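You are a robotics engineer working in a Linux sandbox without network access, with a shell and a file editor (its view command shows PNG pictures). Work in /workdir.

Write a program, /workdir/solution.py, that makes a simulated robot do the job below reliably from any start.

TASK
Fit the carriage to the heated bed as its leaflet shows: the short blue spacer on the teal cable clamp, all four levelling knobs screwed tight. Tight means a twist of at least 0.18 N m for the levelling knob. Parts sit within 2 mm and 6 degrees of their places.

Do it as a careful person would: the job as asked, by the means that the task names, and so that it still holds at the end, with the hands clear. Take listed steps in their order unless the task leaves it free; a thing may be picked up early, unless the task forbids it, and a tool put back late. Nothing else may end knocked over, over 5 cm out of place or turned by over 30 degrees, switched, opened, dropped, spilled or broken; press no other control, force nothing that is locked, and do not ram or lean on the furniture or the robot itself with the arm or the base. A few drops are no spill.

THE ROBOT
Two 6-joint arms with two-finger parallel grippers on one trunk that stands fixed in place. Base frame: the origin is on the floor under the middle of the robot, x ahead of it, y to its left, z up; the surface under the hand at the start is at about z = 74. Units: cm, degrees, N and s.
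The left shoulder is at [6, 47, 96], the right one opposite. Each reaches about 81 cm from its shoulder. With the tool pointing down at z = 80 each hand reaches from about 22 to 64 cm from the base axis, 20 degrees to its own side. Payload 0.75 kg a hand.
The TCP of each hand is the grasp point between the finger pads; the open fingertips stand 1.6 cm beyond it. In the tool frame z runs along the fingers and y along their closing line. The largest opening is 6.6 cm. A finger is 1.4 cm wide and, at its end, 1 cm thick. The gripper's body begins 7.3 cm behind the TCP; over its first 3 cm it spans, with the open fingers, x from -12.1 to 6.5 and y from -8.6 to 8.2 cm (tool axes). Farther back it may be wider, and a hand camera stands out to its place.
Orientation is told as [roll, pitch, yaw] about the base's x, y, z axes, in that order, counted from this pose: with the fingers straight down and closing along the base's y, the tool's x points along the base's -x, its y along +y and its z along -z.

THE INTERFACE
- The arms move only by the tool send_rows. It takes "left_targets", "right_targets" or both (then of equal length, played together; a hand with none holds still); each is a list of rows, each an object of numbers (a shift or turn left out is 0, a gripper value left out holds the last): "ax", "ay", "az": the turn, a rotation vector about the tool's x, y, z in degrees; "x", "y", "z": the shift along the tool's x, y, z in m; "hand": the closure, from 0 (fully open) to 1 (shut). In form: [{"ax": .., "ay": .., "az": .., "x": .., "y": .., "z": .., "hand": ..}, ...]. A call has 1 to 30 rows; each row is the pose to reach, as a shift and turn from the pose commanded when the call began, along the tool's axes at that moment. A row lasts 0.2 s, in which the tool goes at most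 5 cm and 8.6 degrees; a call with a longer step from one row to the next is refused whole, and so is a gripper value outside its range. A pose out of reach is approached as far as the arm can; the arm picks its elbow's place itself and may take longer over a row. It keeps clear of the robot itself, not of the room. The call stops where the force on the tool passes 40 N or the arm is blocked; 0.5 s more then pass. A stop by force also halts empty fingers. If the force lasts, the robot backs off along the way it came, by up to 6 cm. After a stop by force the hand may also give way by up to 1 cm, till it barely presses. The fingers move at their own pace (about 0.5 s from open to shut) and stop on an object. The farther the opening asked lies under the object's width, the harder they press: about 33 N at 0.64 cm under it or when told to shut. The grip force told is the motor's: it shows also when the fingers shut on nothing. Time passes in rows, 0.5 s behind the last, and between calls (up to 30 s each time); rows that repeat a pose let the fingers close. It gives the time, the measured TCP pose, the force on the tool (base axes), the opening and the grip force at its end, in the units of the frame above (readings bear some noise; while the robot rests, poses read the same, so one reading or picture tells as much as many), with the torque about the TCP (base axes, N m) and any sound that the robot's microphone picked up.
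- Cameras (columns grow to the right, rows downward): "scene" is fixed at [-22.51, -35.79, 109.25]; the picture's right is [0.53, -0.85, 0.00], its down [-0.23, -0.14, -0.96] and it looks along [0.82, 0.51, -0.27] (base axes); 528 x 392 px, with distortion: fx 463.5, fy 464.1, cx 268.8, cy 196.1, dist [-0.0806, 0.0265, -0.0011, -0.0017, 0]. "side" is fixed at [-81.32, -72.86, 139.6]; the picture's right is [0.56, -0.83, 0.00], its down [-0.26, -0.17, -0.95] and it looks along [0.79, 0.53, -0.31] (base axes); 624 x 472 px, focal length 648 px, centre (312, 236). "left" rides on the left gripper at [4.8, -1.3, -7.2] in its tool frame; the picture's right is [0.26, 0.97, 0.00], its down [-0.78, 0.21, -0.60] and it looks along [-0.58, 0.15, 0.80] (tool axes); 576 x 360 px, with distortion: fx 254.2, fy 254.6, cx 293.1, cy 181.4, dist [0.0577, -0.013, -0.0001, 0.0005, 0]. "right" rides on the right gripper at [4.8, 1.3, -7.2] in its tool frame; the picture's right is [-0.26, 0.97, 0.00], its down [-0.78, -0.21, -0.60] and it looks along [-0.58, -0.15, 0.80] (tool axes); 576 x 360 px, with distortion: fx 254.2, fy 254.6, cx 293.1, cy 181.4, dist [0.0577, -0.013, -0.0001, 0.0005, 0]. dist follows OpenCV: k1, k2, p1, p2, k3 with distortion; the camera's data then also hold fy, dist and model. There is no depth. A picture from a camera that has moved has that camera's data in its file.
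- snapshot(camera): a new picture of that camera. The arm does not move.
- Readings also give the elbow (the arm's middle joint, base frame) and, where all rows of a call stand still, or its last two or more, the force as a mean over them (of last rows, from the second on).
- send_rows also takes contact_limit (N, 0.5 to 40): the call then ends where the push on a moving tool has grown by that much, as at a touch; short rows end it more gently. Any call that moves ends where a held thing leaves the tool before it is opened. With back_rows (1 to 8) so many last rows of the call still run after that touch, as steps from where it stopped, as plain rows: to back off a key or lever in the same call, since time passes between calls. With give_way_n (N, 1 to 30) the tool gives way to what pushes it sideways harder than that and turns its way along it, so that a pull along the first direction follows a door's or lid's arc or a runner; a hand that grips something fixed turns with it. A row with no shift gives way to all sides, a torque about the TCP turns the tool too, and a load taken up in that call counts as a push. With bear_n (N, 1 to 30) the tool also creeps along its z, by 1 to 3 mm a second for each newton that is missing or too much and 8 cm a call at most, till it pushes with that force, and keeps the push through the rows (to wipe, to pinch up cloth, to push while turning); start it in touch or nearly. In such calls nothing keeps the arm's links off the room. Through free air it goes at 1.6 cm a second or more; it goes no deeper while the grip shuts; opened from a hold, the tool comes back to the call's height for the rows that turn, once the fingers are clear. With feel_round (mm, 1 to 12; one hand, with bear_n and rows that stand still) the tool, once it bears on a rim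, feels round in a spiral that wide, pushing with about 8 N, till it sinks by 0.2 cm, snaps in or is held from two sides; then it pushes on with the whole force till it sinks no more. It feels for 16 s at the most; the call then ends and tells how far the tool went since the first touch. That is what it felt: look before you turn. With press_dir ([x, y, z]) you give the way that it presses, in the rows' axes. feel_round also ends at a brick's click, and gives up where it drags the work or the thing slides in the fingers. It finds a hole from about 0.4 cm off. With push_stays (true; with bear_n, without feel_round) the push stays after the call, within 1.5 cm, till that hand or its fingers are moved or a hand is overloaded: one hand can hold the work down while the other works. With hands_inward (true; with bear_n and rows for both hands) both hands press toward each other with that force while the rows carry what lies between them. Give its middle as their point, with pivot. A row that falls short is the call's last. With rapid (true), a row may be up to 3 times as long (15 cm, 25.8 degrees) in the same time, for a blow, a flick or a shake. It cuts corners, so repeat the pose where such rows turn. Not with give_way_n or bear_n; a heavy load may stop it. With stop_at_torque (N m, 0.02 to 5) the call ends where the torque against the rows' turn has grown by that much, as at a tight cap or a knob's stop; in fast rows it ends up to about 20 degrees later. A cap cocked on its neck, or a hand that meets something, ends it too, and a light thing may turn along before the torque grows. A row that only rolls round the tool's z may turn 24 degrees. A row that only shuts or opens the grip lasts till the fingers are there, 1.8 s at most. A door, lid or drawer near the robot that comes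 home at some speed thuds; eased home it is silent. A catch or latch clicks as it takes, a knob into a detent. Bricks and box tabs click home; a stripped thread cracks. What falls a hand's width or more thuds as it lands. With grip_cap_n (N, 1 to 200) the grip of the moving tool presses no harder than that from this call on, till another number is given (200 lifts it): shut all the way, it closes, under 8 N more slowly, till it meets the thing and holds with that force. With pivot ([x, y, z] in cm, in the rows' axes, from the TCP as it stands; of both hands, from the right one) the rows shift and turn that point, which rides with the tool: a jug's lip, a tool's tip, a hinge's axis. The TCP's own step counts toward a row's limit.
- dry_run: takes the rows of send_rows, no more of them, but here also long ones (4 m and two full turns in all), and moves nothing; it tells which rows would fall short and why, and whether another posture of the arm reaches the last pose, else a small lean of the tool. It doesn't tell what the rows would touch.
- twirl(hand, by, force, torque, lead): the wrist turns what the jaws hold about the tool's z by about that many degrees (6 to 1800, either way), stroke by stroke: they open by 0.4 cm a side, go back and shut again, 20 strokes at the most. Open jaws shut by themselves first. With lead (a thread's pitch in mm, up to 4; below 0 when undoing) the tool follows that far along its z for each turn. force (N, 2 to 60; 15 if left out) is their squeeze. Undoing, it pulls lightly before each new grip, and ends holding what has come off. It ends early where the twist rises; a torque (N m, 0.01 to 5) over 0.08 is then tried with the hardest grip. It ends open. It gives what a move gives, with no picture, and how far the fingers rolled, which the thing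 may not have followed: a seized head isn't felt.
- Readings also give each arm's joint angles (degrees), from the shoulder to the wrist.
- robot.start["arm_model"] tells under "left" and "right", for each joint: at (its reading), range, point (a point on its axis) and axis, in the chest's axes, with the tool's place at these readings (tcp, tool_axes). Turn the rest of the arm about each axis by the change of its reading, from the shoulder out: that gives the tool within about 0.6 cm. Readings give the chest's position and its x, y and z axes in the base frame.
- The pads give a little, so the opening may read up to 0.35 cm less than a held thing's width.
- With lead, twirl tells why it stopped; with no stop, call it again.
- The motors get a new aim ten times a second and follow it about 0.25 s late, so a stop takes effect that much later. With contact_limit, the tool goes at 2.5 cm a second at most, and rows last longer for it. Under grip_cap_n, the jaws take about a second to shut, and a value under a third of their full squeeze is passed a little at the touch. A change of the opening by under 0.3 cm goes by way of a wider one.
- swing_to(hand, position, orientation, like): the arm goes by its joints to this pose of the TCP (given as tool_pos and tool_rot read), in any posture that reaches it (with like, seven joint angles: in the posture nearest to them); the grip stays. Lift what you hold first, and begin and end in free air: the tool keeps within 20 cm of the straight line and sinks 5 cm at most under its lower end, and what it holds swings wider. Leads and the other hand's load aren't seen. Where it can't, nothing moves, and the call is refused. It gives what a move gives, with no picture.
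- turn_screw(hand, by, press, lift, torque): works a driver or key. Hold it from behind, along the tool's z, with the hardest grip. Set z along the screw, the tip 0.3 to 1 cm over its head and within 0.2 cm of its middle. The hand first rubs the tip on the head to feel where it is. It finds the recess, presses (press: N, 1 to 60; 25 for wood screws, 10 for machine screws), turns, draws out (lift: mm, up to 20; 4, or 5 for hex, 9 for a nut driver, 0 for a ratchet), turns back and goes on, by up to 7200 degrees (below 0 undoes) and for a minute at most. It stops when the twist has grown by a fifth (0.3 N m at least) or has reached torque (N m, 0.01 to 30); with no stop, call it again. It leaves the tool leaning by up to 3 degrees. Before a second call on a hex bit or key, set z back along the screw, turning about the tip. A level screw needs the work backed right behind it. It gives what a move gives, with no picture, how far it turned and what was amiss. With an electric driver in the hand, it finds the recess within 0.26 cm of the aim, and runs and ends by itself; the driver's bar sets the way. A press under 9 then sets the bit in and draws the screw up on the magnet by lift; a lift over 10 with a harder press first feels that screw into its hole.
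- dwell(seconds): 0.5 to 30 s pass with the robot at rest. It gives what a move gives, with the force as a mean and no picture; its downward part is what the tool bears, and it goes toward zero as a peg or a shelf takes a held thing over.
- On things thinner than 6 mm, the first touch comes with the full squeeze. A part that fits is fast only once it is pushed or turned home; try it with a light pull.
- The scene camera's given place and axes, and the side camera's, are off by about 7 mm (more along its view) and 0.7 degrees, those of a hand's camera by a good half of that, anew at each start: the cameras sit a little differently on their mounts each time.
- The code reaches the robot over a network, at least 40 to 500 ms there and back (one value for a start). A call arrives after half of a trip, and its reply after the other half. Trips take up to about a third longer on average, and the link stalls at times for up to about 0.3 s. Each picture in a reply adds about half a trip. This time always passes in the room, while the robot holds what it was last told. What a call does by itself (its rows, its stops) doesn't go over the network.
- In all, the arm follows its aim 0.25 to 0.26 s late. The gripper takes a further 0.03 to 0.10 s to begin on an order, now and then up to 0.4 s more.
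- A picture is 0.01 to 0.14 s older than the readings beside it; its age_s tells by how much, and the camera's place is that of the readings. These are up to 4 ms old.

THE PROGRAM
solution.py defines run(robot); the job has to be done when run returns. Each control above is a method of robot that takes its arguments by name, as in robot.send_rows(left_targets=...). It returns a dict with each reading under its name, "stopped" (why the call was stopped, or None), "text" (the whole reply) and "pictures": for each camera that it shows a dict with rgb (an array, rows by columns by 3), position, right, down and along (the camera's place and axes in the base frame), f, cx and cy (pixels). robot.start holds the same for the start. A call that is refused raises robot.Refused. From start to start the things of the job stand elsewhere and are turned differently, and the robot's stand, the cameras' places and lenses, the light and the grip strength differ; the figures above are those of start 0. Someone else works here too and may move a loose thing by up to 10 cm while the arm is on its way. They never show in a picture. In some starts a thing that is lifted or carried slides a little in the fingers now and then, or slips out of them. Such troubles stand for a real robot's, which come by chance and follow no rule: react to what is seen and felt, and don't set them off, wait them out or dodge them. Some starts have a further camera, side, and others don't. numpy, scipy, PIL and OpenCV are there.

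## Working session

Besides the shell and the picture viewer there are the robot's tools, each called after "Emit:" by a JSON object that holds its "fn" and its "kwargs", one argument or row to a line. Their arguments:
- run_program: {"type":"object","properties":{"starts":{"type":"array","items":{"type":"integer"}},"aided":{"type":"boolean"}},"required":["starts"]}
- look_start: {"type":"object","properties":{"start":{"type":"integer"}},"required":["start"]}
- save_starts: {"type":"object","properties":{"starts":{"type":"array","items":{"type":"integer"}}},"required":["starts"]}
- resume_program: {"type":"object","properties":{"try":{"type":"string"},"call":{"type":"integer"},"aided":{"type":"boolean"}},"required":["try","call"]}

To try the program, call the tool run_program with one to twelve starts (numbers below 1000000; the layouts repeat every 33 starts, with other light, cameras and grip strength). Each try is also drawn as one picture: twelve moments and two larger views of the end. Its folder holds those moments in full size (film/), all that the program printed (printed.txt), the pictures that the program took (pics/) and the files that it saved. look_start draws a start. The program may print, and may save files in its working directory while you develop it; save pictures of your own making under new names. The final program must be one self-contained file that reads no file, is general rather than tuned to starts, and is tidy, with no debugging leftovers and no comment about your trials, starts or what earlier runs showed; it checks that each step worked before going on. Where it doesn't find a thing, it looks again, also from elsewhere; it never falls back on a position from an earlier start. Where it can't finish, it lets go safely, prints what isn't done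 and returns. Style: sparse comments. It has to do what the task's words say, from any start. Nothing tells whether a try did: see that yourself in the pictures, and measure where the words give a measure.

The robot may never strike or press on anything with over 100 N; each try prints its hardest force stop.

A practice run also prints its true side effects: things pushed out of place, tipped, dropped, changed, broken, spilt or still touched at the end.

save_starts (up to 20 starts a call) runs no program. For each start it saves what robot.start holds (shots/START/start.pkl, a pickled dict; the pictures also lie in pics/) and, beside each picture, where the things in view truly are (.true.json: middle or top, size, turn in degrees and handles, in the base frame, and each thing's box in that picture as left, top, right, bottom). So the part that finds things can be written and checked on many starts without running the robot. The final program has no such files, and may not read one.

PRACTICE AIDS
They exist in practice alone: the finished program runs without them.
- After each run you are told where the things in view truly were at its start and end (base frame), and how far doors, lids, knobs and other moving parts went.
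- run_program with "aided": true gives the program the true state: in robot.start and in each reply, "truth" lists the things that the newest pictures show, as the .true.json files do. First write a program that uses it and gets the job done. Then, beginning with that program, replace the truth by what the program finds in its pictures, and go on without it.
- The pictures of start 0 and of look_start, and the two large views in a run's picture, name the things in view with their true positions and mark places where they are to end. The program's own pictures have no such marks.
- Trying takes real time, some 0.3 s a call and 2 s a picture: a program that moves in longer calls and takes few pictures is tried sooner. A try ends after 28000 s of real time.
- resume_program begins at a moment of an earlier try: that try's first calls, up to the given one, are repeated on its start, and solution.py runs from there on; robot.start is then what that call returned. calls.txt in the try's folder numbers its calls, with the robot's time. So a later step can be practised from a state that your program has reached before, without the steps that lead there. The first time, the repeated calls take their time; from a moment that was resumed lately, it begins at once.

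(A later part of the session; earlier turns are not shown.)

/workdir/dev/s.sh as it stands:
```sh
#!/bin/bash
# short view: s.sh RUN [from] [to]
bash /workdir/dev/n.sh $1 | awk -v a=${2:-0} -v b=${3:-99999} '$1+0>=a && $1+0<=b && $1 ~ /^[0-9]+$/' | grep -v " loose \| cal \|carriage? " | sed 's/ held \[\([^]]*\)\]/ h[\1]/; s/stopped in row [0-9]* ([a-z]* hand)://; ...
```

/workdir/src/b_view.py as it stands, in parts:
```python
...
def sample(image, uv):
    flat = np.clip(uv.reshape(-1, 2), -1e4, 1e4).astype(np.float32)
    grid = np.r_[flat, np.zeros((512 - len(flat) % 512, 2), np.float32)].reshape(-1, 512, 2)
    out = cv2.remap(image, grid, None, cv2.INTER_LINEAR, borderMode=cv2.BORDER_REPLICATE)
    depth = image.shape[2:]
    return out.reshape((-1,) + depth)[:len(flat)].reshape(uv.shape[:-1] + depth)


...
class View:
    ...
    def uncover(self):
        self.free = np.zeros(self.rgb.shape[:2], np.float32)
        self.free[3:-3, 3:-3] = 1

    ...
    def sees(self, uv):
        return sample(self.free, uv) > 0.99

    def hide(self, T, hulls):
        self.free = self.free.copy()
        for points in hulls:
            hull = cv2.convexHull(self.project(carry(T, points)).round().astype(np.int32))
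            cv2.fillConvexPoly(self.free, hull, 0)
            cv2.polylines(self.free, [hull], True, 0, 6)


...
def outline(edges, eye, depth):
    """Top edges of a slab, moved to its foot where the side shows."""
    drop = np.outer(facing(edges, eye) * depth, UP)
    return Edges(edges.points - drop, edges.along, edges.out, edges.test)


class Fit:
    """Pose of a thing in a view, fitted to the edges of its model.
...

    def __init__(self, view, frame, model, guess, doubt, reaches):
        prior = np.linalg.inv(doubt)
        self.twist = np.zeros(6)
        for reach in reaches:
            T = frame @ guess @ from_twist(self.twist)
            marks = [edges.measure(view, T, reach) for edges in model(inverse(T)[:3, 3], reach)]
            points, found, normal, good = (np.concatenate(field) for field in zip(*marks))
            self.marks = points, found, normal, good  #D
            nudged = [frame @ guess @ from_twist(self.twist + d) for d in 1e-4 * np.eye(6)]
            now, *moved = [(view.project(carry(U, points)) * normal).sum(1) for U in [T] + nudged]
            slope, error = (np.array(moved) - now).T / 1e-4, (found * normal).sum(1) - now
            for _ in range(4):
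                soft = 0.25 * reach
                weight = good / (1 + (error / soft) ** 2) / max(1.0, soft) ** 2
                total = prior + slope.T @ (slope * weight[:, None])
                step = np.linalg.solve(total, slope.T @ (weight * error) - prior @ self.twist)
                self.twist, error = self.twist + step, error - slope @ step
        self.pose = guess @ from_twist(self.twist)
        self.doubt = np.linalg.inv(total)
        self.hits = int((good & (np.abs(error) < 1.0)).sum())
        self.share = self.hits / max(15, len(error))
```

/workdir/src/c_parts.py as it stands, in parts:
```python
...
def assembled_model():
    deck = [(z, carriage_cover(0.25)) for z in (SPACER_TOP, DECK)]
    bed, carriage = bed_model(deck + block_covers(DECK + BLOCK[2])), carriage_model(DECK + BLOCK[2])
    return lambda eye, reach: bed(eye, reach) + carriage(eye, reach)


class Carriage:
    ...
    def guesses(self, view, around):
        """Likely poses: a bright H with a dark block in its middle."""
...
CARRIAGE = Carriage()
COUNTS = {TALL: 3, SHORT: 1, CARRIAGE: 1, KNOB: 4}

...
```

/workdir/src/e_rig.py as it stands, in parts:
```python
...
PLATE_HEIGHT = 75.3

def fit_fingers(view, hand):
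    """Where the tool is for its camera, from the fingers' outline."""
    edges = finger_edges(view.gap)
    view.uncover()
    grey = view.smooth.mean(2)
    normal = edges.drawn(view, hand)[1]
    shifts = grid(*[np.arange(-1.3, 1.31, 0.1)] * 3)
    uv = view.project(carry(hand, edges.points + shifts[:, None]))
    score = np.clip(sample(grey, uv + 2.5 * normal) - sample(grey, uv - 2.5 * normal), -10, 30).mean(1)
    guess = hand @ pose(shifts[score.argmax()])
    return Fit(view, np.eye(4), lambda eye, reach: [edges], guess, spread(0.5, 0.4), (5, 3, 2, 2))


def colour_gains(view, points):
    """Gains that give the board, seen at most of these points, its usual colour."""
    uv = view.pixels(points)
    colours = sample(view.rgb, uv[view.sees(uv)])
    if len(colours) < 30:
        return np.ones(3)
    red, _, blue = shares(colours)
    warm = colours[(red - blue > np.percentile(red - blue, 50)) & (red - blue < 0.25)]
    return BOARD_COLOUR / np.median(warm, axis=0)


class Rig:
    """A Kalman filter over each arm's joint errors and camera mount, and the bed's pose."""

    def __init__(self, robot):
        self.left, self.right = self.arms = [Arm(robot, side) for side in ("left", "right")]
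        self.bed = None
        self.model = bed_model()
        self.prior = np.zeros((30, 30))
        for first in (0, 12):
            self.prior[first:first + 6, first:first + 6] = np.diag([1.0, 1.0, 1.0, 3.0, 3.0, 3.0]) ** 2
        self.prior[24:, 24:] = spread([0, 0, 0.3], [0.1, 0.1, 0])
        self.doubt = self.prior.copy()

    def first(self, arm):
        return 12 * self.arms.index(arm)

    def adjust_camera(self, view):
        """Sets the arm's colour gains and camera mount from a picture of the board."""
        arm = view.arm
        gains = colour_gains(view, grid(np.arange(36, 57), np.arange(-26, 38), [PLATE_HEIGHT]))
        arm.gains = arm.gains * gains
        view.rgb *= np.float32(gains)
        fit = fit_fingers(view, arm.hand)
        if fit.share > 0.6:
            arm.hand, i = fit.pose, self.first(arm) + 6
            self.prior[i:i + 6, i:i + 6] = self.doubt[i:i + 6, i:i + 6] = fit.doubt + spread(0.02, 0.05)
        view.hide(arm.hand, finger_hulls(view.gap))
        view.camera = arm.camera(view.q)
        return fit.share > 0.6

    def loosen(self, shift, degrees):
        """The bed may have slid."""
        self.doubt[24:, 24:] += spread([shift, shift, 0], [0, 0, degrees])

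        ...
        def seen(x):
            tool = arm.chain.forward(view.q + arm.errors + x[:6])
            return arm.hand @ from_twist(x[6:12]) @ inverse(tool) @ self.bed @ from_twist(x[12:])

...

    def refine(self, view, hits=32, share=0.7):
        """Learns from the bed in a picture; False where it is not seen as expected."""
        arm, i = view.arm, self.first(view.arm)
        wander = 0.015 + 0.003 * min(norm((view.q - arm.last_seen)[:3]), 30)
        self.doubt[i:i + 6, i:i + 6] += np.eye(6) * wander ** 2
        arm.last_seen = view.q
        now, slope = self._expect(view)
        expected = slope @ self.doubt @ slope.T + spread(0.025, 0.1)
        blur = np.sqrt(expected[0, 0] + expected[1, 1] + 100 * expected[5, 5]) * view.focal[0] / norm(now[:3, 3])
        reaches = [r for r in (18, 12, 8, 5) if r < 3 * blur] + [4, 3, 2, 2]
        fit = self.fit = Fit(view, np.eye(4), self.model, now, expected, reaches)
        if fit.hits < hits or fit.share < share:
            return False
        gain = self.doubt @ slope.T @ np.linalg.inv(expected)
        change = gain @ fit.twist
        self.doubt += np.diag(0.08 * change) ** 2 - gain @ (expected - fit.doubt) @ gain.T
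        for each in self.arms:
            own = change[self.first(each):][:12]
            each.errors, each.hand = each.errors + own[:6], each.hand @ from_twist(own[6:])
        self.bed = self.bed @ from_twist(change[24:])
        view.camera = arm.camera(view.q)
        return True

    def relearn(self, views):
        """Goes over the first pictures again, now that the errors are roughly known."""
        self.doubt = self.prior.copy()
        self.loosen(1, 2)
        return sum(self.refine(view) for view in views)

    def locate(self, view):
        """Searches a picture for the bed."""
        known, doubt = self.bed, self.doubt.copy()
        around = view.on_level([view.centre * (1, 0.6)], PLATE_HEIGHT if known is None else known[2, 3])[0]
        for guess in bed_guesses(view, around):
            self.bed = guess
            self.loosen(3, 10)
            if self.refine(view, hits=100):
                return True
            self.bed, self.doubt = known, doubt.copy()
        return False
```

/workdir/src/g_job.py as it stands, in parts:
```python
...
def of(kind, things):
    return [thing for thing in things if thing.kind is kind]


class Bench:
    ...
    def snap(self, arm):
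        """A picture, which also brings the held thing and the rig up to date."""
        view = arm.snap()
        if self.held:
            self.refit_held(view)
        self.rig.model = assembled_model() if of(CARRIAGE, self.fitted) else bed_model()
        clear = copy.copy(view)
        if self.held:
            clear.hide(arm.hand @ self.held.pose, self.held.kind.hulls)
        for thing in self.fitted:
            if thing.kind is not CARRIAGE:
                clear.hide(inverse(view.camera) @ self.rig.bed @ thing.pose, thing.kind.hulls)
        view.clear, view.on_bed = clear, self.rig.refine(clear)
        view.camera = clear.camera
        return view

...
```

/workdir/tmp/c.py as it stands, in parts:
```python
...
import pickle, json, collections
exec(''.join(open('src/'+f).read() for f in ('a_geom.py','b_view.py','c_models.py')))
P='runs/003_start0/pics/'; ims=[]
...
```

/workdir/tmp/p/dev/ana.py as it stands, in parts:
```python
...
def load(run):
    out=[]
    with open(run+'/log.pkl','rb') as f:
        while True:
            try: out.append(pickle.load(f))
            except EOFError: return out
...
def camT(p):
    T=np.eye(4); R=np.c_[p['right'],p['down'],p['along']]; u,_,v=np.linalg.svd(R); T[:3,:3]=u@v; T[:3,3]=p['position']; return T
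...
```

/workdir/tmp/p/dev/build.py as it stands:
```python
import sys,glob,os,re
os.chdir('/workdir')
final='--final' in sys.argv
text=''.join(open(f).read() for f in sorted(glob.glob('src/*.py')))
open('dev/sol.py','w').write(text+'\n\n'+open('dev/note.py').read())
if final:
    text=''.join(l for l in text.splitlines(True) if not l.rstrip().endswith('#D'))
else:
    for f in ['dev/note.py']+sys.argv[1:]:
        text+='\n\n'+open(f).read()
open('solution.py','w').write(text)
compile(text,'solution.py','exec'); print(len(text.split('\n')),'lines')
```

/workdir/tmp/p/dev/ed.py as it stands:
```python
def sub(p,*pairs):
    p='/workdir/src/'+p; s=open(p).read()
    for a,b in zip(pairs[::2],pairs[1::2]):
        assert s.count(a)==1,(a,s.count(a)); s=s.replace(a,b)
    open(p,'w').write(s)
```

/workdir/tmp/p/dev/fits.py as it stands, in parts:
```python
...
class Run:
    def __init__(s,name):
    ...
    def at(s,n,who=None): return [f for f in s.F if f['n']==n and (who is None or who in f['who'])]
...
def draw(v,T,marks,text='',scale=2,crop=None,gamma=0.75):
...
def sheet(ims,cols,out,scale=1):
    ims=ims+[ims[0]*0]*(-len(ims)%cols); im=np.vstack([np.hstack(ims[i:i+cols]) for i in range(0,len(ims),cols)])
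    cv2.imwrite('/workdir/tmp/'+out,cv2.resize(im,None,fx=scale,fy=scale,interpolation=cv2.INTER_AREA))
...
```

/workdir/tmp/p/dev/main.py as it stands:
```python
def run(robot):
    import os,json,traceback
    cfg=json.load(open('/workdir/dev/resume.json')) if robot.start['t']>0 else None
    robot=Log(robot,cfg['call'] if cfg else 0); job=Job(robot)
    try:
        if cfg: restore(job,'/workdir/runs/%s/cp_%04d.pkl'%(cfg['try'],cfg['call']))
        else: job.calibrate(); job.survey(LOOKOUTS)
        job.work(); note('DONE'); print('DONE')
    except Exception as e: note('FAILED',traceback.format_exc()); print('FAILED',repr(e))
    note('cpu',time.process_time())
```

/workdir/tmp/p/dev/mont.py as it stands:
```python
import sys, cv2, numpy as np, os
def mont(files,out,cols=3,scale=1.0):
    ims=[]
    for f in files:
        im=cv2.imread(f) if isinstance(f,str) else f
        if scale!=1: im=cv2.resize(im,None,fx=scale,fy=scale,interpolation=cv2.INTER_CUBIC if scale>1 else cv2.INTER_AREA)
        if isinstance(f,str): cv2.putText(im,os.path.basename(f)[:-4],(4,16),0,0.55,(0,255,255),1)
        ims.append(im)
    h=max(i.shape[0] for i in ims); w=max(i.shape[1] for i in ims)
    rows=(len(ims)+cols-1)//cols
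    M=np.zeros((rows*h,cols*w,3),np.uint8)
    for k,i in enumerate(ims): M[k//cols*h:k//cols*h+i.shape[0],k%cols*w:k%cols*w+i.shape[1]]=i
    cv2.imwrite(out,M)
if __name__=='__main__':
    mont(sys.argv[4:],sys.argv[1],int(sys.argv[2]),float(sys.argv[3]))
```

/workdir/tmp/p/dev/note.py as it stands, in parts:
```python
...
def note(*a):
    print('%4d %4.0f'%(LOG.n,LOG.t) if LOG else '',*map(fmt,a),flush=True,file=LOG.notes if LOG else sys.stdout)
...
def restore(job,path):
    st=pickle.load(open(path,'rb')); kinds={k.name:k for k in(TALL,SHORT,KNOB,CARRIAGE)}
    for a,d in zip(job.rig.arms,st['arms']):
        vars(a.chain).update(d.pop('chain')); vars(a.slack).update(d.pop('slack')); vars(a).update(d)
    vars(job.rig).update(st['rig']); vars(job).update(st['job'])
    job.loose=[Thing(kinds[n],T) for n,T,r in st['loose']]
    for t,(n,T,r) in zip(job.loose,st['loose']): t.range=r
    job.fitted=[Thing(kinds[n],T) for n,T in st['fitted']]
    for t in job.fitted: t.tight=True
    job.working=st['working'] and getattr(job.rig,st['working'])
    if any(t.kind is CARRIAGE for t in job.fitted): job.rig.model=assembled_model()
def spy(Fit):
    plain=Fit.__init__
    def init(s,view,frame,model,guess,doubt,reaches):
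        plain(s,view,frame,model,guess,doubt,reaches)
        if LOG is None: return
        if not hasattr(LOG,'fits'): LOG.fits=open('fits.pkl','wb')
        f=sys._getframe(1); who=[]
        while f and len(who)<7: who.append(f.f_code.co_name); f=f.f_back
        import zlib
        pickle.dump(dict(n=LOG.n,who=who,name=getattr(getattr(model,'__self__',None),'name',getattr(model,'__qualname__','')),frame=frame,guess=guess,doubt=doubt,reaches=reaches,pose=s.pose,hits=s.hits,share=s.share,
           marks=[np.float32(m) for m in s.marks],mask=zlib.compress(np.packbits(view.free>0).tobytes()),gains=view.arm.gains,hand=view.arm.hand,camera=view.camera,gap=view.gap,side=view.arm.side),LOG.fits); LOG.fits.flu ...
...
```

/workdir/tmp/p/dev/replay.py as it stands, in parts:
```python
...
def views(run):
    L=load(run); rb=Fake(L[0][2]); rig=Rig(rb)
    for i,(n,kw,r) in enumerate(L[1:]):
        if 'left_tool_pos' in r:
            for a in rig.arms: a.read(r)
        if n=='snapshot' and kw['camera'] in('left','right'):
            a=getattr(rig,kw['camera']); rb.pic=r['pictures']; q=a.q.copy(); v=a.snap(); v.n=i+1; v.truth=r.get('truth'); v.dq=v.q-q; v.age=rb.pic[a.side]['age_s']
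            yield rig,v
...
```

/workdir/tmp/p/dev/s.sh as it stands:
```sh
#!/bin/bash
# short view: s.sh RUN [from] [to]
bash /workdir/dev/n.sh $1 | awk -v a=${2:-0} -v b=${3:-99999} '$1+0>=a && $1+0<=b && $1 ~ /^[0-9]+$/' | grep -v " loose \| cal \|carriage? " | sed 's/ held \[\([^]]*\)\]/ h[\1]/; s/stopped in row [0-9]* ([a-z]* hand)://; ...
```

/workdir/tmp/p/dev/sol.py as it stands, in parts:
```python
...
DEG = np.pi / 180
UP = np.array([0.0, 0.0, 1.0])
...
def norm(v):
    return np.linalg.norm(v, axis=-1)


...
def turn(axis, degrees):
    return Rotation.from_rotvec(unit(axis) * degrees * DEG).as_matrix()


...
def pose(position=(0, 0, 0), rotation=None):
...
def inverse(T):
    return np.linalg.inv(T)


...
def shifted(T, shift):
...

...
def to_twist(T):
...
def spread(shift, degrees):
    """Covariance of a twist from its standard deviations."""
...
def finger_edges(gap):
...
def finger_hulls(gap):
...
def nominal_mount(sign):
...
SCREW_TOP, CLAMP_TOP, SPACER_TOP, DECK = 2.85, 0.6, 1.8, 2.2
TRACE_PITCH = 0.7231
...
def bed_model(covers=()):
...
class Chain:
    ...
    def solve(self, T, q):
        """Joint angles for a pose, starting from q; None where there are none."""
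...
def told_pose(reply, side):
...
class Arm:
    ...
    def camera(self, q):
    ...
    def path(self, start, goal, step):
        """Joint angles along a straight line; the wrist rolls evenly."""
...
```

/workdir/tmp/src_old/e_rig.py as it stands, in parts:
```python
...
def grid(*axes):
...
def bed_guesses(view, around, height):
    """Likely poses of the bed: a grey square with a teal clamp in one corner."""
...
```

```bash
cd /workdir && python3 - <<'E'
import sys; sys.path.insert(0,'dev')
from ed import sub
sub('b_view.py','''    def __init__(self, view, frame, model, guess, doubt, reaches):
        prior = np.linalg.inv(doubt)
        self.twist = np.zeros(6)
''','''    def __init__(self, view, frame, model, guess, doubt, reaches, shift=(0, 0, 0)):
        prior = np.linalg.inv(doubt)
        self.twist = np.r_[shift, 0.0, 0.0, 0.0]
''','''        self.share = self.hits / max(15, len(error))
''','''        self.strays, self.count = int(good.sum()) - self.hits, len(error)
        self.share = self.hits / max(15, self.count)
''')
sub('e_rig.py','''def fit_fingers(view, hand):
    """Where the tool is for its camera, from the fingers' outline."""
    edges = finger_edges(view.gap)
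    view.uncover()
''','''def fit_fingers(views, hand):
    """Where the tool is for its camera, from the fingers' outline against several backgrounds."""
    view = copy.copy(views[0])
    view.rgb = (np.mean([v.rgb for v in views], 0) + np.max([v.rgb for v in views], 0)) / 2
    view.uncover()
    edges = finger_edges(view.gap)
''','''def colour_gains(view, points):
    """Gains that give the board, seen at most of these points, its usual colour."""
    uv = view.pixels(points)
    colours = sample(view.rgb, uv[view.sees(uv)])
''','''def colour_gains(views, points):
    """Gains that give the board, seen at most of these points, its usual colour."""
    pixels = [view.pixels(points) for view in views]
    colours = np.concatenate([sample(view.rgb, uv[view.sees(uv)]) for view, uv in zip(views, pixels)])
''','''    def adjust_camera(self, view):
        """Sets the arm's colour gains and camera mount from a picture of the board."""
        arm = view.arm
        gains = colour_gains(view, grid(np.arange(36, 57), np.arange(-26, 38), [PLATE_HEIGHT]))
        arm.gains = arm.gains * gains
        view.rgb *= np.float32(gains)
        fit = fit_fingers(view, arm.hand)
        if fit.share > 0.6:
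            arm.hand, i = fit.pose, self.first(arm) + 6
            self.prior[i:i + 6, i:i + 6] = self.doubt[i:i + 6, i:i + 6] = fit.doubt + spread(0.02, 0.05)
        view.hide(arm.hand, finger_hulls(view.gap))
        view.camera = arm.camera(view.q)
        return fit.share > 0.6
''','''    def adjust_camera(self, arm, views):
        """Sets the arm's colour gains and camera mount from pictures of the board."""
        fit = fit_fingers(views, arm.hand)
        note("fingers", arm.side, fit.hits, fit.share)  #D
        if fit.share < 0.85:
            return False
        arm.hand, i = fit.pose, self.first(arm) + 6
        self.prior[i:i + 6, i:i + 6] = self.doubt[i:i + 6, i:i + 6] = fit.doubt + spread(0.02, 0.05)
        for view in views:
            view.uncover()
            view.hide(arm.hand, finger_hulls(view.gap))
            view.camera = arm.camera(view.q)
        arm.gains = colour_gains(views, grid(np.arange(36, 57), np.arange(-26, 38), [PLATE_HEIGHT]))
        for view in views:
            view.rgb *= np.float32(arm.gains)
        return True
''','''class Rig:''','''def fit_bed(view, model, guess, doubt):
    """The best of a few fits: the heater's tracks look alike a pitch apart."""
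    blur = np.sqrt(doubt[0, 0] + doubt[1, 1] + 100 * doubt[5, 5]) * view.focal[0] / norm(guess[:3, 3])
    reaches = [r for r in (18, 12, 8, 5) if r < 3 * blur] + [4, 3, 2, 2]
    fits = []
    for shift in sorted(grid((0, -0.6, 0.6), (0, -TRACE_PITCH, TRACE_PITCH), [0]), key=norm):
        if shift @ np.linalg.solve(doubt[:3, :3], shift) < 9:
            fits.append(Fit(view, np.eye(4), model, guess, doubt, reaches, shift))
            if fits[-1].share > 0.8 or fits[0].count < 30:
                break
    return max(fits, key=lambda fit: fit.hits - fit.strays)


class Rig:''','''    def refine(self, view, hits=32, share=0.7):''','''    def refine(self, view, hits=28):''','''        blur = np.sqrt(expected[0, 0] + expected[1, 1] + 100 * expected[5, 5]) * view.focal[0] / norm(now[:3, 3])
        reaches = [r for r in (18, 12, 8, 5) if r < 3 * blur] + [4, 3, 2, 2]
        fit = self.fit = Fit(view, np.eye(4), self.model, now, expected, reaches)
        if fit.hits < hits or fit.share < share:
''','''        fit = self.fit = fit_bed(view, self.model, now, expected)
        if fit.hits < max(hits, 2.7 * fit.strays) or fit.share < 0.55:
''','''    def relearn(self, views):''','''    def track(self, view):
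        """Refines; where the bed is well in view but not as expected, allows that it has slid."""
        if self.refine(view):
            return True
        note("   not as expected", self.fit.hits, self.fit.strays, self.fit.count)  #D
        doubt = self.doubt.copy()
        self.loosen(0.7, 3)
        if self.fit.count > 50 and self.refine(view, hits=40):
            return True
        self.doubt = doubt
        return False

    def relearn(self, views):''','''        for guess in bed_guesses(view, around):
''','''        guesses = bed_guesses(view, around)
        if self.model is ASSEMBLED:
            guesses += [shifted(T, -DECK * UP) @ pose(rotation=turn(UP, 180 * (T[0, 0] < 0)))
                        for T in CARRIAGE.guesses(view, around + DECK * UP)]
        for guess in guesses:
''','self.model = bed_model()','self.model = BARE')
sub('c_parts.py','''COUNTS = {''','''BARE, ASSEMBLED = bed_model(), assembled_model()
COUNTS = {''')
sub('g_job.py','''self.rig.model = assembled_model() if of(CARRIAGE, self.fitted) else bed_model()''','''self.rig.model = ASSEMBLED if of(CARRIAGE, self.fitted) else BARE''')
E
sed -i 's/def init(s,view,frame,model,guess,doubt,reaches):/def init(s,view,frame,model,guess,doubt,reaches,*more):/; s/plain(s,view,frame,model,guess,doubt,reaches)/plain(s,view,frame,model,guess,doubt,reaches,*more)/; s/job.rig.model=assembled_model()/job.rig.model=ASSEMBLED/' dev/note.py
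python3 dev/build.py dev/main.py; cat > dev/reg.py <<'E'
"""re-run logged bed fits with the present code"""
import sys; sys.path.insert(0,'/workdir/dev')
from fits import *
def cases(names,who='refine'):
    for name in names:
        R=Run(name); seen=set()
        for f in R.F:
            if who in f['who'] and 'locate' not in f['who'] and 'relearn' not in f['who'] and f['n'] not in seen:
                seen.add(f['n']); yield R,f
ok=lambda g,h: g.hits>=max(h,2.7*g.strays) and g.share>=.55
if __name__=='__main__':
    n=[0,0,0,0]
    for R,f in cases(sys.argv[1:]):
        v=R.view(f); M=ASSEMBLED if 'assembled' in f['name'] else BARE
        g=fit_bed(v,M,f['guess'],f['doubt'])
        if ok(g,28): n[0]+=1; continue
        if g.count<=50:
            n[3]+=1
            if 'sight' in f['who']: print(R.name,f['n'],'few',g.hits,g.strays,g.count)
            continue
        h=fit_bed(v,M,f['guess'],f['doubt']+spread([.7,.7,0],[0,0,3])); n[2-ok(h,40)]+=1
        print(R.name,f['n'],f['who'][2:4],'A' if M is ASSEMBLED else '',(g.hits,g.strays,g.count),'->',(h.hits,h.strays,h.count),ok(h,40),h.twist*np.r_[1,1,1,[1/DEG]*3])
    print(n)
E
time python3 dev/reg.py 020_start{0,1,2,10,25,7} | cut -c1-150
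```

```text
1931 lines
020_start0 200 ['look', 'inspect'] A (37, 18, 92) -> (37, 18, 92) False [ 0.05 -0.06  0.05 -0.02 -0.08 -0.02]
020_start0 250 ['confirm', 'work'] A (72, 43, 183) -> (142, 20, 178) True [-0.36 -0.19 -0.1   0.47  0.07 -3.86]
020_start1 310 ['sight', 'gone_on'] A (63, 14, 115) -> (77, 8, 105) True [-0.    0.27 -0.03 -0.06 -0.02 -0.44]
020_start1 317 ['sight', 'align'] A (8, 24, 83) -> (65, 4, 83) True [ 0.23  0.55 -0.   -0.05 -0.02 -2.33]
020_start1 361 ['sight', 'align'] A (41, 59, 109) -> (93, 7, 113) True [-0.12  0.39  0.04  0.   -0.01 -0.48]
020_start1 471 ['sight', 'align'] A (7, 12, 80) -> (83, 0, 92) True [ 0.46  0.79 -0.02  0.    0.04  1.66]
020_start1 473 ['sight', 'align'] A (17, 2, 81) -> (87, 0, 95) True [ 0.36  0.72 -0.03  0.    0.03  1.07]
020_start1 475 ['sight', 'align'] A (42, 12, 90) -> (87, 0, 97) True [ 0.18  0.45 -0.   -0.01 -0.    1.07]
020_start1 479 ['sight', 'align'] A (26, 37, 95) -> (89, 1, 97) True [ 0.02  0.31 -0.01  0.    0.01  1.32]
020_start1 489 ['look', 'recover'] A (7, 1, 349) -> (6, 1, 346) False [ 0.12  0.79 -0.02  0.03  0.02 -0.43]
020_start1 549 ['confirm', 'work'] A (31, 81, 209) -> (173, 8, 204) True [-0.34 -0.15 -0.    0.08  0.05 -7.51]
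020_start1 552 ['look', '<genexpr>'] A (66, 86, 249) -> (176, 12, 258) True [-0.24 -0.19 -0.01  0.11 -0.01 -7.6 ]
020_start1 554 ['look', '<genexpr>'] A (70, 76, 281) -> (219, 11, 275) True [-0.36 -0.16  0.02  0.15  0.15 -7.69]
020_start1 557 ['look', '<genexpr>'] A (40, 25, 186) -> (145, 13, 193) True [-0.35 -0.2   0.   -0.02  0.17 -7.59]
020_start1 574 ['pick', 'fetch'] A (49, 47, 175) -> (55, 46, 180) False [ 0.53  0.1  -0.1   0.04  0.12  0.79]
020_start1 583 ['look', 'recover'] A (48, 15, 456) -> (48, 18, 420) False [ 0.45  0.18 -0.09  0.06  0.11 -1.01]
020_start1 599 ['pick', 'fetch'] A (8, 27, 195) -> (35, 15, 132) False [-0.48 -0.59  0.02 -0.05  0.02  1.45]
020_start1 607 ['look', 'recover'] A (45, 17, 517) -> (55, 20, 532) False [-1.24  0.64 -0.15 -0.07  0.24  1.95]
020_start1 626 ['pick', 'fetch'] A (5, 13, 102) -> (28, 15, 113) False [ 0.93  0.01  0.03  0.04 -0.03  0.28]
020_start1 632 ['look', 'recover'] A (51, 31, 519) -> (47, 26, 474) False [ 1.36 -0.26 -0.02 -0.05 -0.02 -3.93]
020_start2 271 few 20 0 47
020_start2 274 ['sight', 'align']  (33, 4, 62) -> (57, 2, 79) True [ 0.68 -0.04  0.03  0.01 -0.   -0.04]
020_start2 300 ['confirm', 'recover'] A (211, 23, 414) -> (212, 22, 414) False [-0.   -0.02 -0.   -0.04 -0.05 -0.01]
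020_start2 302 ['look', '<genexpr>'] A (208, 19, 400) -> (208, 21, 400) False [ 0.02 -0.03 -0.   -0.05 -0.06 -0.05]
020_start2 304 ['look', '<genexpr>'] A (193, 4, 351) -> (194, 3, 351) True [ 0.05  0.01  0.01 -0.08 -0.08  0.07]
020_start2 306 ['look', '<genexpr>'] A (240, 18, 440) -> (243, 16, 440) True [ 0.06  0.01 -0.01 -0.2  -0.02  0.05]
020_start10 86 ['sight', 'gone_on']  (49, 28, 79) -> (46, 31, 80) False [-0.08  0.11  0.07  0.03 -0.05  0.16]
020_start25 296 ['sight', 'align'] A (84, 35, 135) -> (85, 35, 136) False [ 0.02  0.01  0.04  0.05 -0.16 -0.4 ]
020_start25 393 ['sight', 'align'] A (22, 21, 69) -> (75, 0, 75) True [ 0.19  0.33  0.01 -0.03  0.02  0.32]
020_start25 397 ['sight', 'align'] A (20, 0, 72) -> (74, 1, 75) True [ 0.29  0.81  0.02 -0.02  0.01  0.24]
020_start7 115 few 0 0 0
[611, 17, 12, 138]
real	0m46.859s
user	0m44.563s
sys	0m2.390s
```

```bash
cd /workdir && cat > tmp/t1.py <<'E'
import sys; sys.path.insert(0,'/workdir/dev')
from fits import *
ims=[]
for name,n in (('020_start10',86),('020_start25',296),('020_start0',200),('020_start0',186)):
    R=Run(name); f=R.at(n,'refine')[0]; v=R.view(f); M=ASSEMBLED if 'assembled' in f['name'] else BARE
    h=fit_bed(v,M,f['guess'],f['doubt']+spread([.7,.7,0.3],[1,1,3])); print(name,n,(h.hits,h.strays,h.count),h.twist*np.r_[1,1,1,[1/DEG]*3],np.sqrt(np.diag(f['doubt']))*np.r_[1,1,1,[1/DEG]*3])
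    ims.append(draw(v,h.pose,h.marks,'%s %d'%(name,n)))
sheet(ims,2,'fits.png',.7)
E
python3 tmp/t1.py;  W=250 bash dev/s.sh 020_start10 76 100
```

```text
020_start10 86 (72, 0, 72) [ 0.08 -0.05  0.58  0.07  0.01 -0.04] [0.11 0.11 0.04 0.2  0.19 0.52]
020_start25 296 (109, 21, 143) [ 0.02 -0.02  0.17 -0.56 -1.19 -0.16] [0.04 0.04 0.05 0.15 0.15 0.15]
020_start0 200 (41, 13, 91) [ 0.14  0.06  0.08  0.02 -0.52  0.65] [0.21 0.12 0.17 0.16 0.27 0.3 ]
020_start0 186 (120, 0, 125) [ 0.   -0.23 -0.01 -0.31 -0.35  0.78] [0.05 0.04 0.04 0.18 0.2  0.15]
 77 178 picked <[.6 0 1.04] z[-.01 0 -1] y61> <[.59 .02 .94] z[-0 0 -1] y180> 19 .86 F[-.8,-.5,-6.3] T[.01,-.24,.04] gap1.48 
 77 178 destination 1.62 <[-6 7.2 3.75] z[0 0 1] y80> 3
 82 192 offset [.21 .13 .68] .25 h[.62 .01 .87] .79 20 .87 bed 101 .96 F [1.7 -2.3 3.7] T [35.7,17.9,79.6] T [41.9,10.5]-90
 84 196 offset [.08 .03 .65] .08 h[.63 -0 .85] .66 20 .83 bed 99 .98 F [1.4 -1.2 3.2] T [35.6,17.8,79.6] T [41.9,10.5]-90
 86 199 sight first 49 .62
 86 199 TROUBLE the bed isn't to be seen
 96 224 confirm True tall [0 0 0] .00 0 .00 T [35.5,3.4,76.2] T [41.9,10.5]-90
 98 228 confirm True tall [0 0 0] .00 0 .00 T [35.5,3.4,76.2] T [41.9,10.5]-90
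 100 232 confirm True tall [0 0 0] .00 0 .00 T [35.5,3.4,76.2] T [41.9,10.5]-90
```

View /workdir/tmp/fits.png

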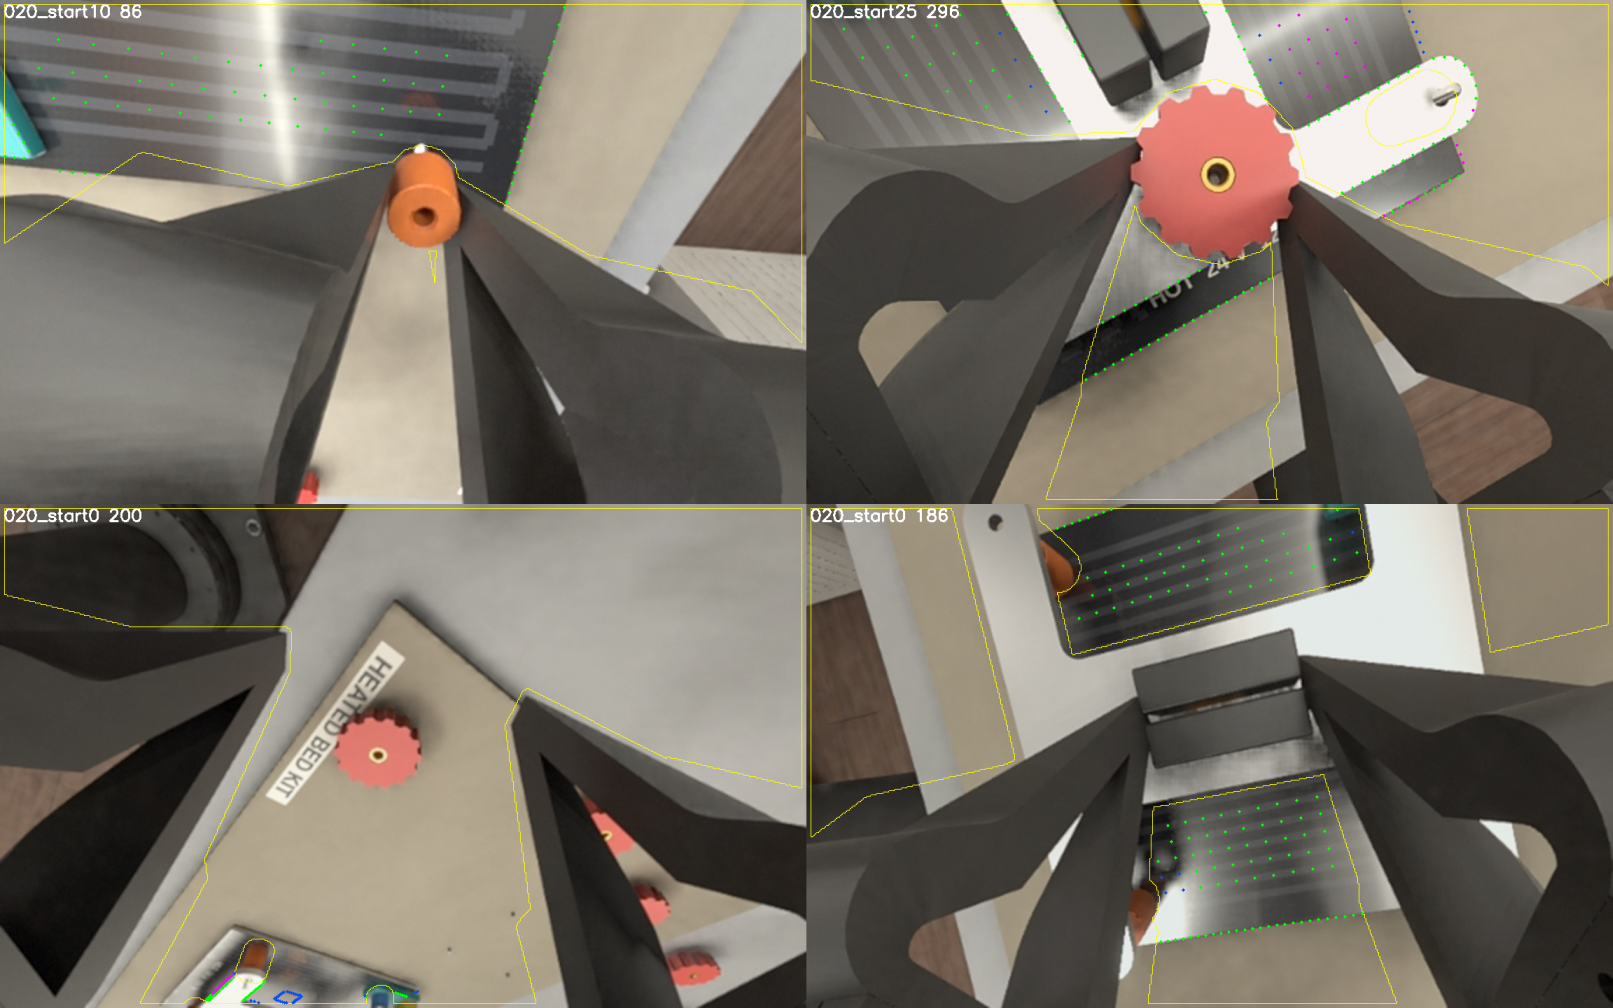

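```bash
cd /workdir && cat > tmp/t1.py <<'E'
import sys; sys.path.insert(0,'/workdir/dev')
from sol import *
from ana import load,camT
for name in ('020_start10','020_start25','020_start0','020_start2'):
    L=load('runs/'+name); D={'left':[],'right':[]}
    for i,(n,kw,r) in enumerate(L):
        if 'left_tool_pos' in r: last=r
        if n=='snapshot':
            s=kw['camera']; p=r['pictures'][s]; T=told_pose(last,s)
            D[s].append(np.r_[i,to_twist(inverse(T@nominal_mount(1 if s=='left' else -1))@camT(p))*np.r_[1,1,1,[1/DEG]*3]])
    print(name,list(r.keys())[:20] if 0 else '',p['position'],p['right'],p.get('age_s'))
    for s,d in D.items():
        d=np.array(d); m=np.median(d[:,1:],0); e=d[:,1:]-m; print(s,m,np.median(np.abs(e),0))
        for x,y in zip(d,e):
            if norm(y[:3])>.12: print('   ',int(x[0]),y)
print([ (n,list(r.keys())) for n,kw,r in L if n=='snapshot'][0])
E
python3 tmp/t1.py; python3 tmp/rows.py 020_start10 80 92 | cut -c1-200
```

```text
020_start10  [44.25 15.   88.94] [-0.7   0.71  0.  ] 0.042
left [-0.02  0.02 -0.04 -0.06 -0.    0.06] [0.03 0.03 0.03 0.04 0.03 0.03]
    54 [ 0.13  0.02  0.05  0.17 -0.02 -0.05]
    86 [ 0.08 -0.46  0.47 -0.23  0.11  0.01]
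    120 [ 0.07 -0.07 -0.08 -0.03 -0.13 -0.04]
    126 [ 0.06 -0.1  -0.04  0.   -0.12 -0.08]
    130 [ 0.08 -0.08 -0.05  0.03 -0.12 -0.08]
    134 [ 0.08 -0.07 -0.07 -0.01 -0.16 -0.11]
    151 [ 0.11  0.03  0.03  0.13  0.   -0.02]
    153 [ 0.14 -0.01  0.07  0.15 -0.   -0.06]
right [-0.18  0.12 -0.06 -0.12 -0.02  0.01] [0.01 0.03 0.03 0.02 0.03 0.03]
    15 [-0.01 -0.12 -0.03  0.05 -0.05 -0.  ]
020_start25  [41.37 -6.43 87.08] [-0.26 -0.97  0.  ] 0.025
left [-0.01 -0.11 -0.06 -0.02 -0.    0.  ] [0.03 0.04 0.03 0.02 0.02 0.02]
    49 [ 0.04  0.12  0.07 -0.    0.01 -0.01]
    128 [0.01 0.11 0.08 0.05 0.01 0.02]
    317 [ 0.07  0.09  0.04  0.02 -0.02 -0.06]
    374 [ 0.03  0.1   0.07  0.01  0.   -0.03]
    427 [ 0.06  0.1   0.07  0.04 -0.06 -0.02]
    495 [ 0.11  0.04  0.07  0.03 -0.02  0.01]
    497 [ 0.16  0.07  0.06  0.01  0.01 -0.01]
right [-0.12  0.1  -0.11 -0.01  0.03  0.  ] [0.07 0.06 0.06 0.02 0.03 0.03]
    15 [-0.07 -0.11 -0.06 -0.01  0.03 -0.04]
    19 [ 0.06  0.11  0.08  0.06  0.01 -0.  ]
    199 [-0.09 -0.12 -0.04 -0.06  0.06 -0.01]
    202 [ 0.01  0.08  0.1   0.02 -0.03 -0.02]
    211 [ 0.03  0.05  0.11 -0.03 -0.01 -0.  ]
    213 [-0.01  0.08  0.1   0.01 -0.    0.06]
    215 [-0.02  0.09  0.1   0.01  0.04 -0.01]
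    217 [-0.    0.08  0.1   0.01  0.03  0.03]
    219 [-0.01  0.07  0.12 -0.   -0.03 -0.04]
    223 [ 0.    0.1   0.09 -0.01  0.07  0.02]
    256 [0.05 0.12 0.07 0.01 0.01 0.02]
    259 [-0.12 -0.04 -0.01 -0.03  0.   -0.01]
    266 [ 0.25  0.01 -0.01  0.02 -0.03 -0.02]
    268 [ 0.25 -0.   -0.03  0.06 -0.04 -0.06]
    270 [ 0.24 -0.01 -0.03  0.01 -0.02  0.05]
    272 [ 0.24 -0.01 -0.01  0.04 -0.04 -0.  ]
    274 [ 0.26 -0.02 -0.01  0.07 -0.03 -0.06]
    278 [ 0.25 -0.03 -0.02  0.08 -0.    0.01]
    508 [-0.05 -0.1  -0.06 -0.04 -0.01  0.05]
    514 [ 0.13  0.08  0.09  0.05 -0.02  0.05]
    518 [ 0.12  0.11  0.09 -0.01  0.05  0.03]
    521 [ 0.15 -0.21 -0.09 -0.01 -0.06  0.03]
    523 [ 0.17 -0.15 -0.12 -0.01 -0.01 -0.04]
    525 [ 0.14 -0.18 -0.12 -0.   -0.11 -0.02]
020_start0  [52.32 21.38 89.37] [0.95 0.32 0.03] 0.026
left [ 0.02 -0.03 -0.08  0.04 -0.04  0.02] [0.06 0.02 0.02 0.03 0.05 0.04]
    55 [ 0.1  -0.23  0.44 -0.19  0.14  0.11]
    136 [ 0.15 -0.03  0.16 -0.13  0.01  0.11]
    160 [ 0.08 -0.11 -0.    0.09  0.02  0.09]
    214 [ 0.1   0.06  0.08 -0.11  0.06  0.07]
    256 [ 0.06  0.1   0.06 -0.03  0.11  0.01]
    265 [ 0.13 -0.01  0.02  0.04  0.1   0.08]
    334 [ 0.03  0.1  -0.07 -0.08  0.03 -0.03]
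    383 [-0.09 -0.05  0.06  0.09 -0.07 -0.05]
right [-0.14  0.02 -0.18  0.02 -0.03  0.04] [0.03 0.1  0.06 0.04 0.05 0.02]
    13 [ 0.1  -0.1  -0.1   0.01  0.04  0.  ]
    15 [ 0.22 -0.1  -0.06  0.01  0.13  0.03]
    17 [ 0.09 -0.1  -0.06  0.01  0.05  0.03]
    21 [ 0.09 -0.13 -0.07 -0.04  0.08  0.01]
    23 [-0.   -0.1  -0.08  0.05  0.04 -0.02]
    170 [ 0.19 -0.09 -0.05 -0.01  0.11  0.01]
    176 [-0.03  0.11  0.07  0.02 -0.06  0.  ]
    182 [-0.01  0.2   0.06  0.04 -0.02 -0.03]
    184 [-0.03  0.19  0.08 -0.08 -0.07 -0.02]
    186 [ 0.01  0.18  0.1  -0.08 -0.1   0.  ]
    188 [ 0.02  0.2   0.05 -0.06 -0.07 -0.06]
    190 [ 0.    0.17  0.07 -0.07 -0.03 -0.01]
    194 [-0.    0.18  0.03  0.   -0.02 -0.05]
020_start2  [ 42.69 -20.29  94.63] [ 0.56  0.83 -0.07] 0.029
left [-0.01 -0.02 -0.07 -0.06 -0.04 -0.01] [0.03 0.02 0.02 0.05 0.04 0.02]
    53 [ 0.12 -0.01  0.04  0.13 -0.06  0.  ]
    84 [ 0.11  0.02  0.06  0.1  -0.05  0.02]
    86 [ 0.11  0.02  0.05  0.09 -0.01  0.03]
    90 [0.13 0.01 0.05 0.15 0.   0.02]
right [-0.11  0.02 -0.14 -0.03 -0.03 -0.04] [0.05 0.04 0.05 0.04 0.03 0.04]
    134 [0.1  0.16 0.06 0.01 0.12 0.09]
    138 [0.12 0.16 0.05 0.02 0.08 0.06]
    140 [0.11 0.14 0.05 0.01 0.17 0.05]
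    142 [ 0.13  0.1   0.06 -0.04  0.12 -0.01]
    156 [ 0.11  0.12  0.07 -0.07  0.12  0.07]
    160 [0.08 0.13 0.03 0.02 0.1  0.04]
    162 [ 0.12  0.14  0.08 -0.03  0.07 -0.05]
    164 [0.11 0.12 0.04 0.   0.07 0.12]
    178 [ 0.1   0.12  0.05 -0.02  0.08  0.03]
    182 [ 0.09  0.13 -0.01  0.02  0.11  0.04]
    187 [ 0.22 -0.01  0.02  0.09  0.13  0.11]
    189 [ 0.25 -0.05  0.01  0.09  0.1   0.07]
    191 [ 0.21 -0.03 -0.02  0.1   0.12  0.05]
    193 [ 0.22 -0.04 -0.02  0.04  0.06  0.05]
    197 [ 0.2  -0.03  0.01  0.05  0.07  0.05]
    251 [-0.02  0.09  0.09 -0.06 -0.    0.07]
    259 [-0.04  0.13  0.07 -0.07  0.02 -0.02]
    311 [-0.02  0.09  0.11 -0.06  0.06  0.09]
    321 [-0.04  0.09  0.1  -0.08  0.03 -0.01]
    331 [-0.02  0.1   0.13 -0.1   0.03  0.1 ]
    351 [-0.03  0.1   0.08 -0.03  0.09  0.07]
('snapshot', ['stopped', 'text', 'taken', 'truth', 'pictures'])
81 191.9 l 13 [ 42.8  26.2 104.7   2.1  49.5 122.9] lead [ 0.2  1.1  0.1 -0.6  0.1  0.6] [35.82, 18.67, 80.67] [1.7, -2.3, 3.7] 1.48 []
83 195.8 l 13 [ 42.9  26.3 104.5   2.2  49.8 122.3] lead [ 0.1  1.2  0.1 -0.5 -0.1  0.5] [35.69, 18.56, 80.63] [1.4, -1.2, 3.2] 1.48 []
85 199.2 l 10 [ 42.9  27.2 104.9   2.5  48.2 122.1] lead [ 0.2  2.2  0.1 -0.8 -0.7  0.9] [35.72, 18.47, 79.9] [-3.4, 2.8, 20.1] 1.48 []
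87 202.3 l 5 [ 43.   23.7 104.6   2.3  51.8 122.4] lead [-0.  -0.8 -1.  -0.5  0.6  0.3] [35.59, 18.56, 82.49] [-1.9, 0.7, -6.3] 1.48 []
88 207.4 l 20 [ 28.6  10.7 124.7   3.7  44.1 -11. ] lead [-0.  -1.   0.5 -1.   0.   0.5] [34.26, 30.55, 83.04] [7.9, -4.5, -3.2] 1.48 []
89 211.8 l 18 [  12.9    9.3  135.6    6.    35.5 -111. ] lead [ 0.2  0.9  0.2 -2.2 -0.1  2. ] [32.9, 39.57, 80.13] [2.3, -2.1, 3.6] 1.47 []
90 216.2 l 18 [  13.4   16.1  136.     6.3   28.5 -110.6] lead [-0.1  0.8  0.4 -2.1 -0.2  1.7] [32.95, 39.5, 76.73] [2.7, -0.4, 4.3] 1.47 []
91 217.4 l 2 [  13.3   16.1  135.9    7.7   28.8 -111.9] lead [ 0.1 -0.1 -0.1 -2.2 -0.2  1.9] [32.85, 39.31, 76.75] [-1.6, 0.1, -1.0] 1.47 []
92 218.8 l 2 [  13.6   16.1  135.9    7.6   28.8 -111.6] lead [-0.1 -0.1 -0.2 -2.1 -0.   1.5] [32.85, 39.2, 76.75] [1.0, 0.2, -1.7] 3.07 []
```

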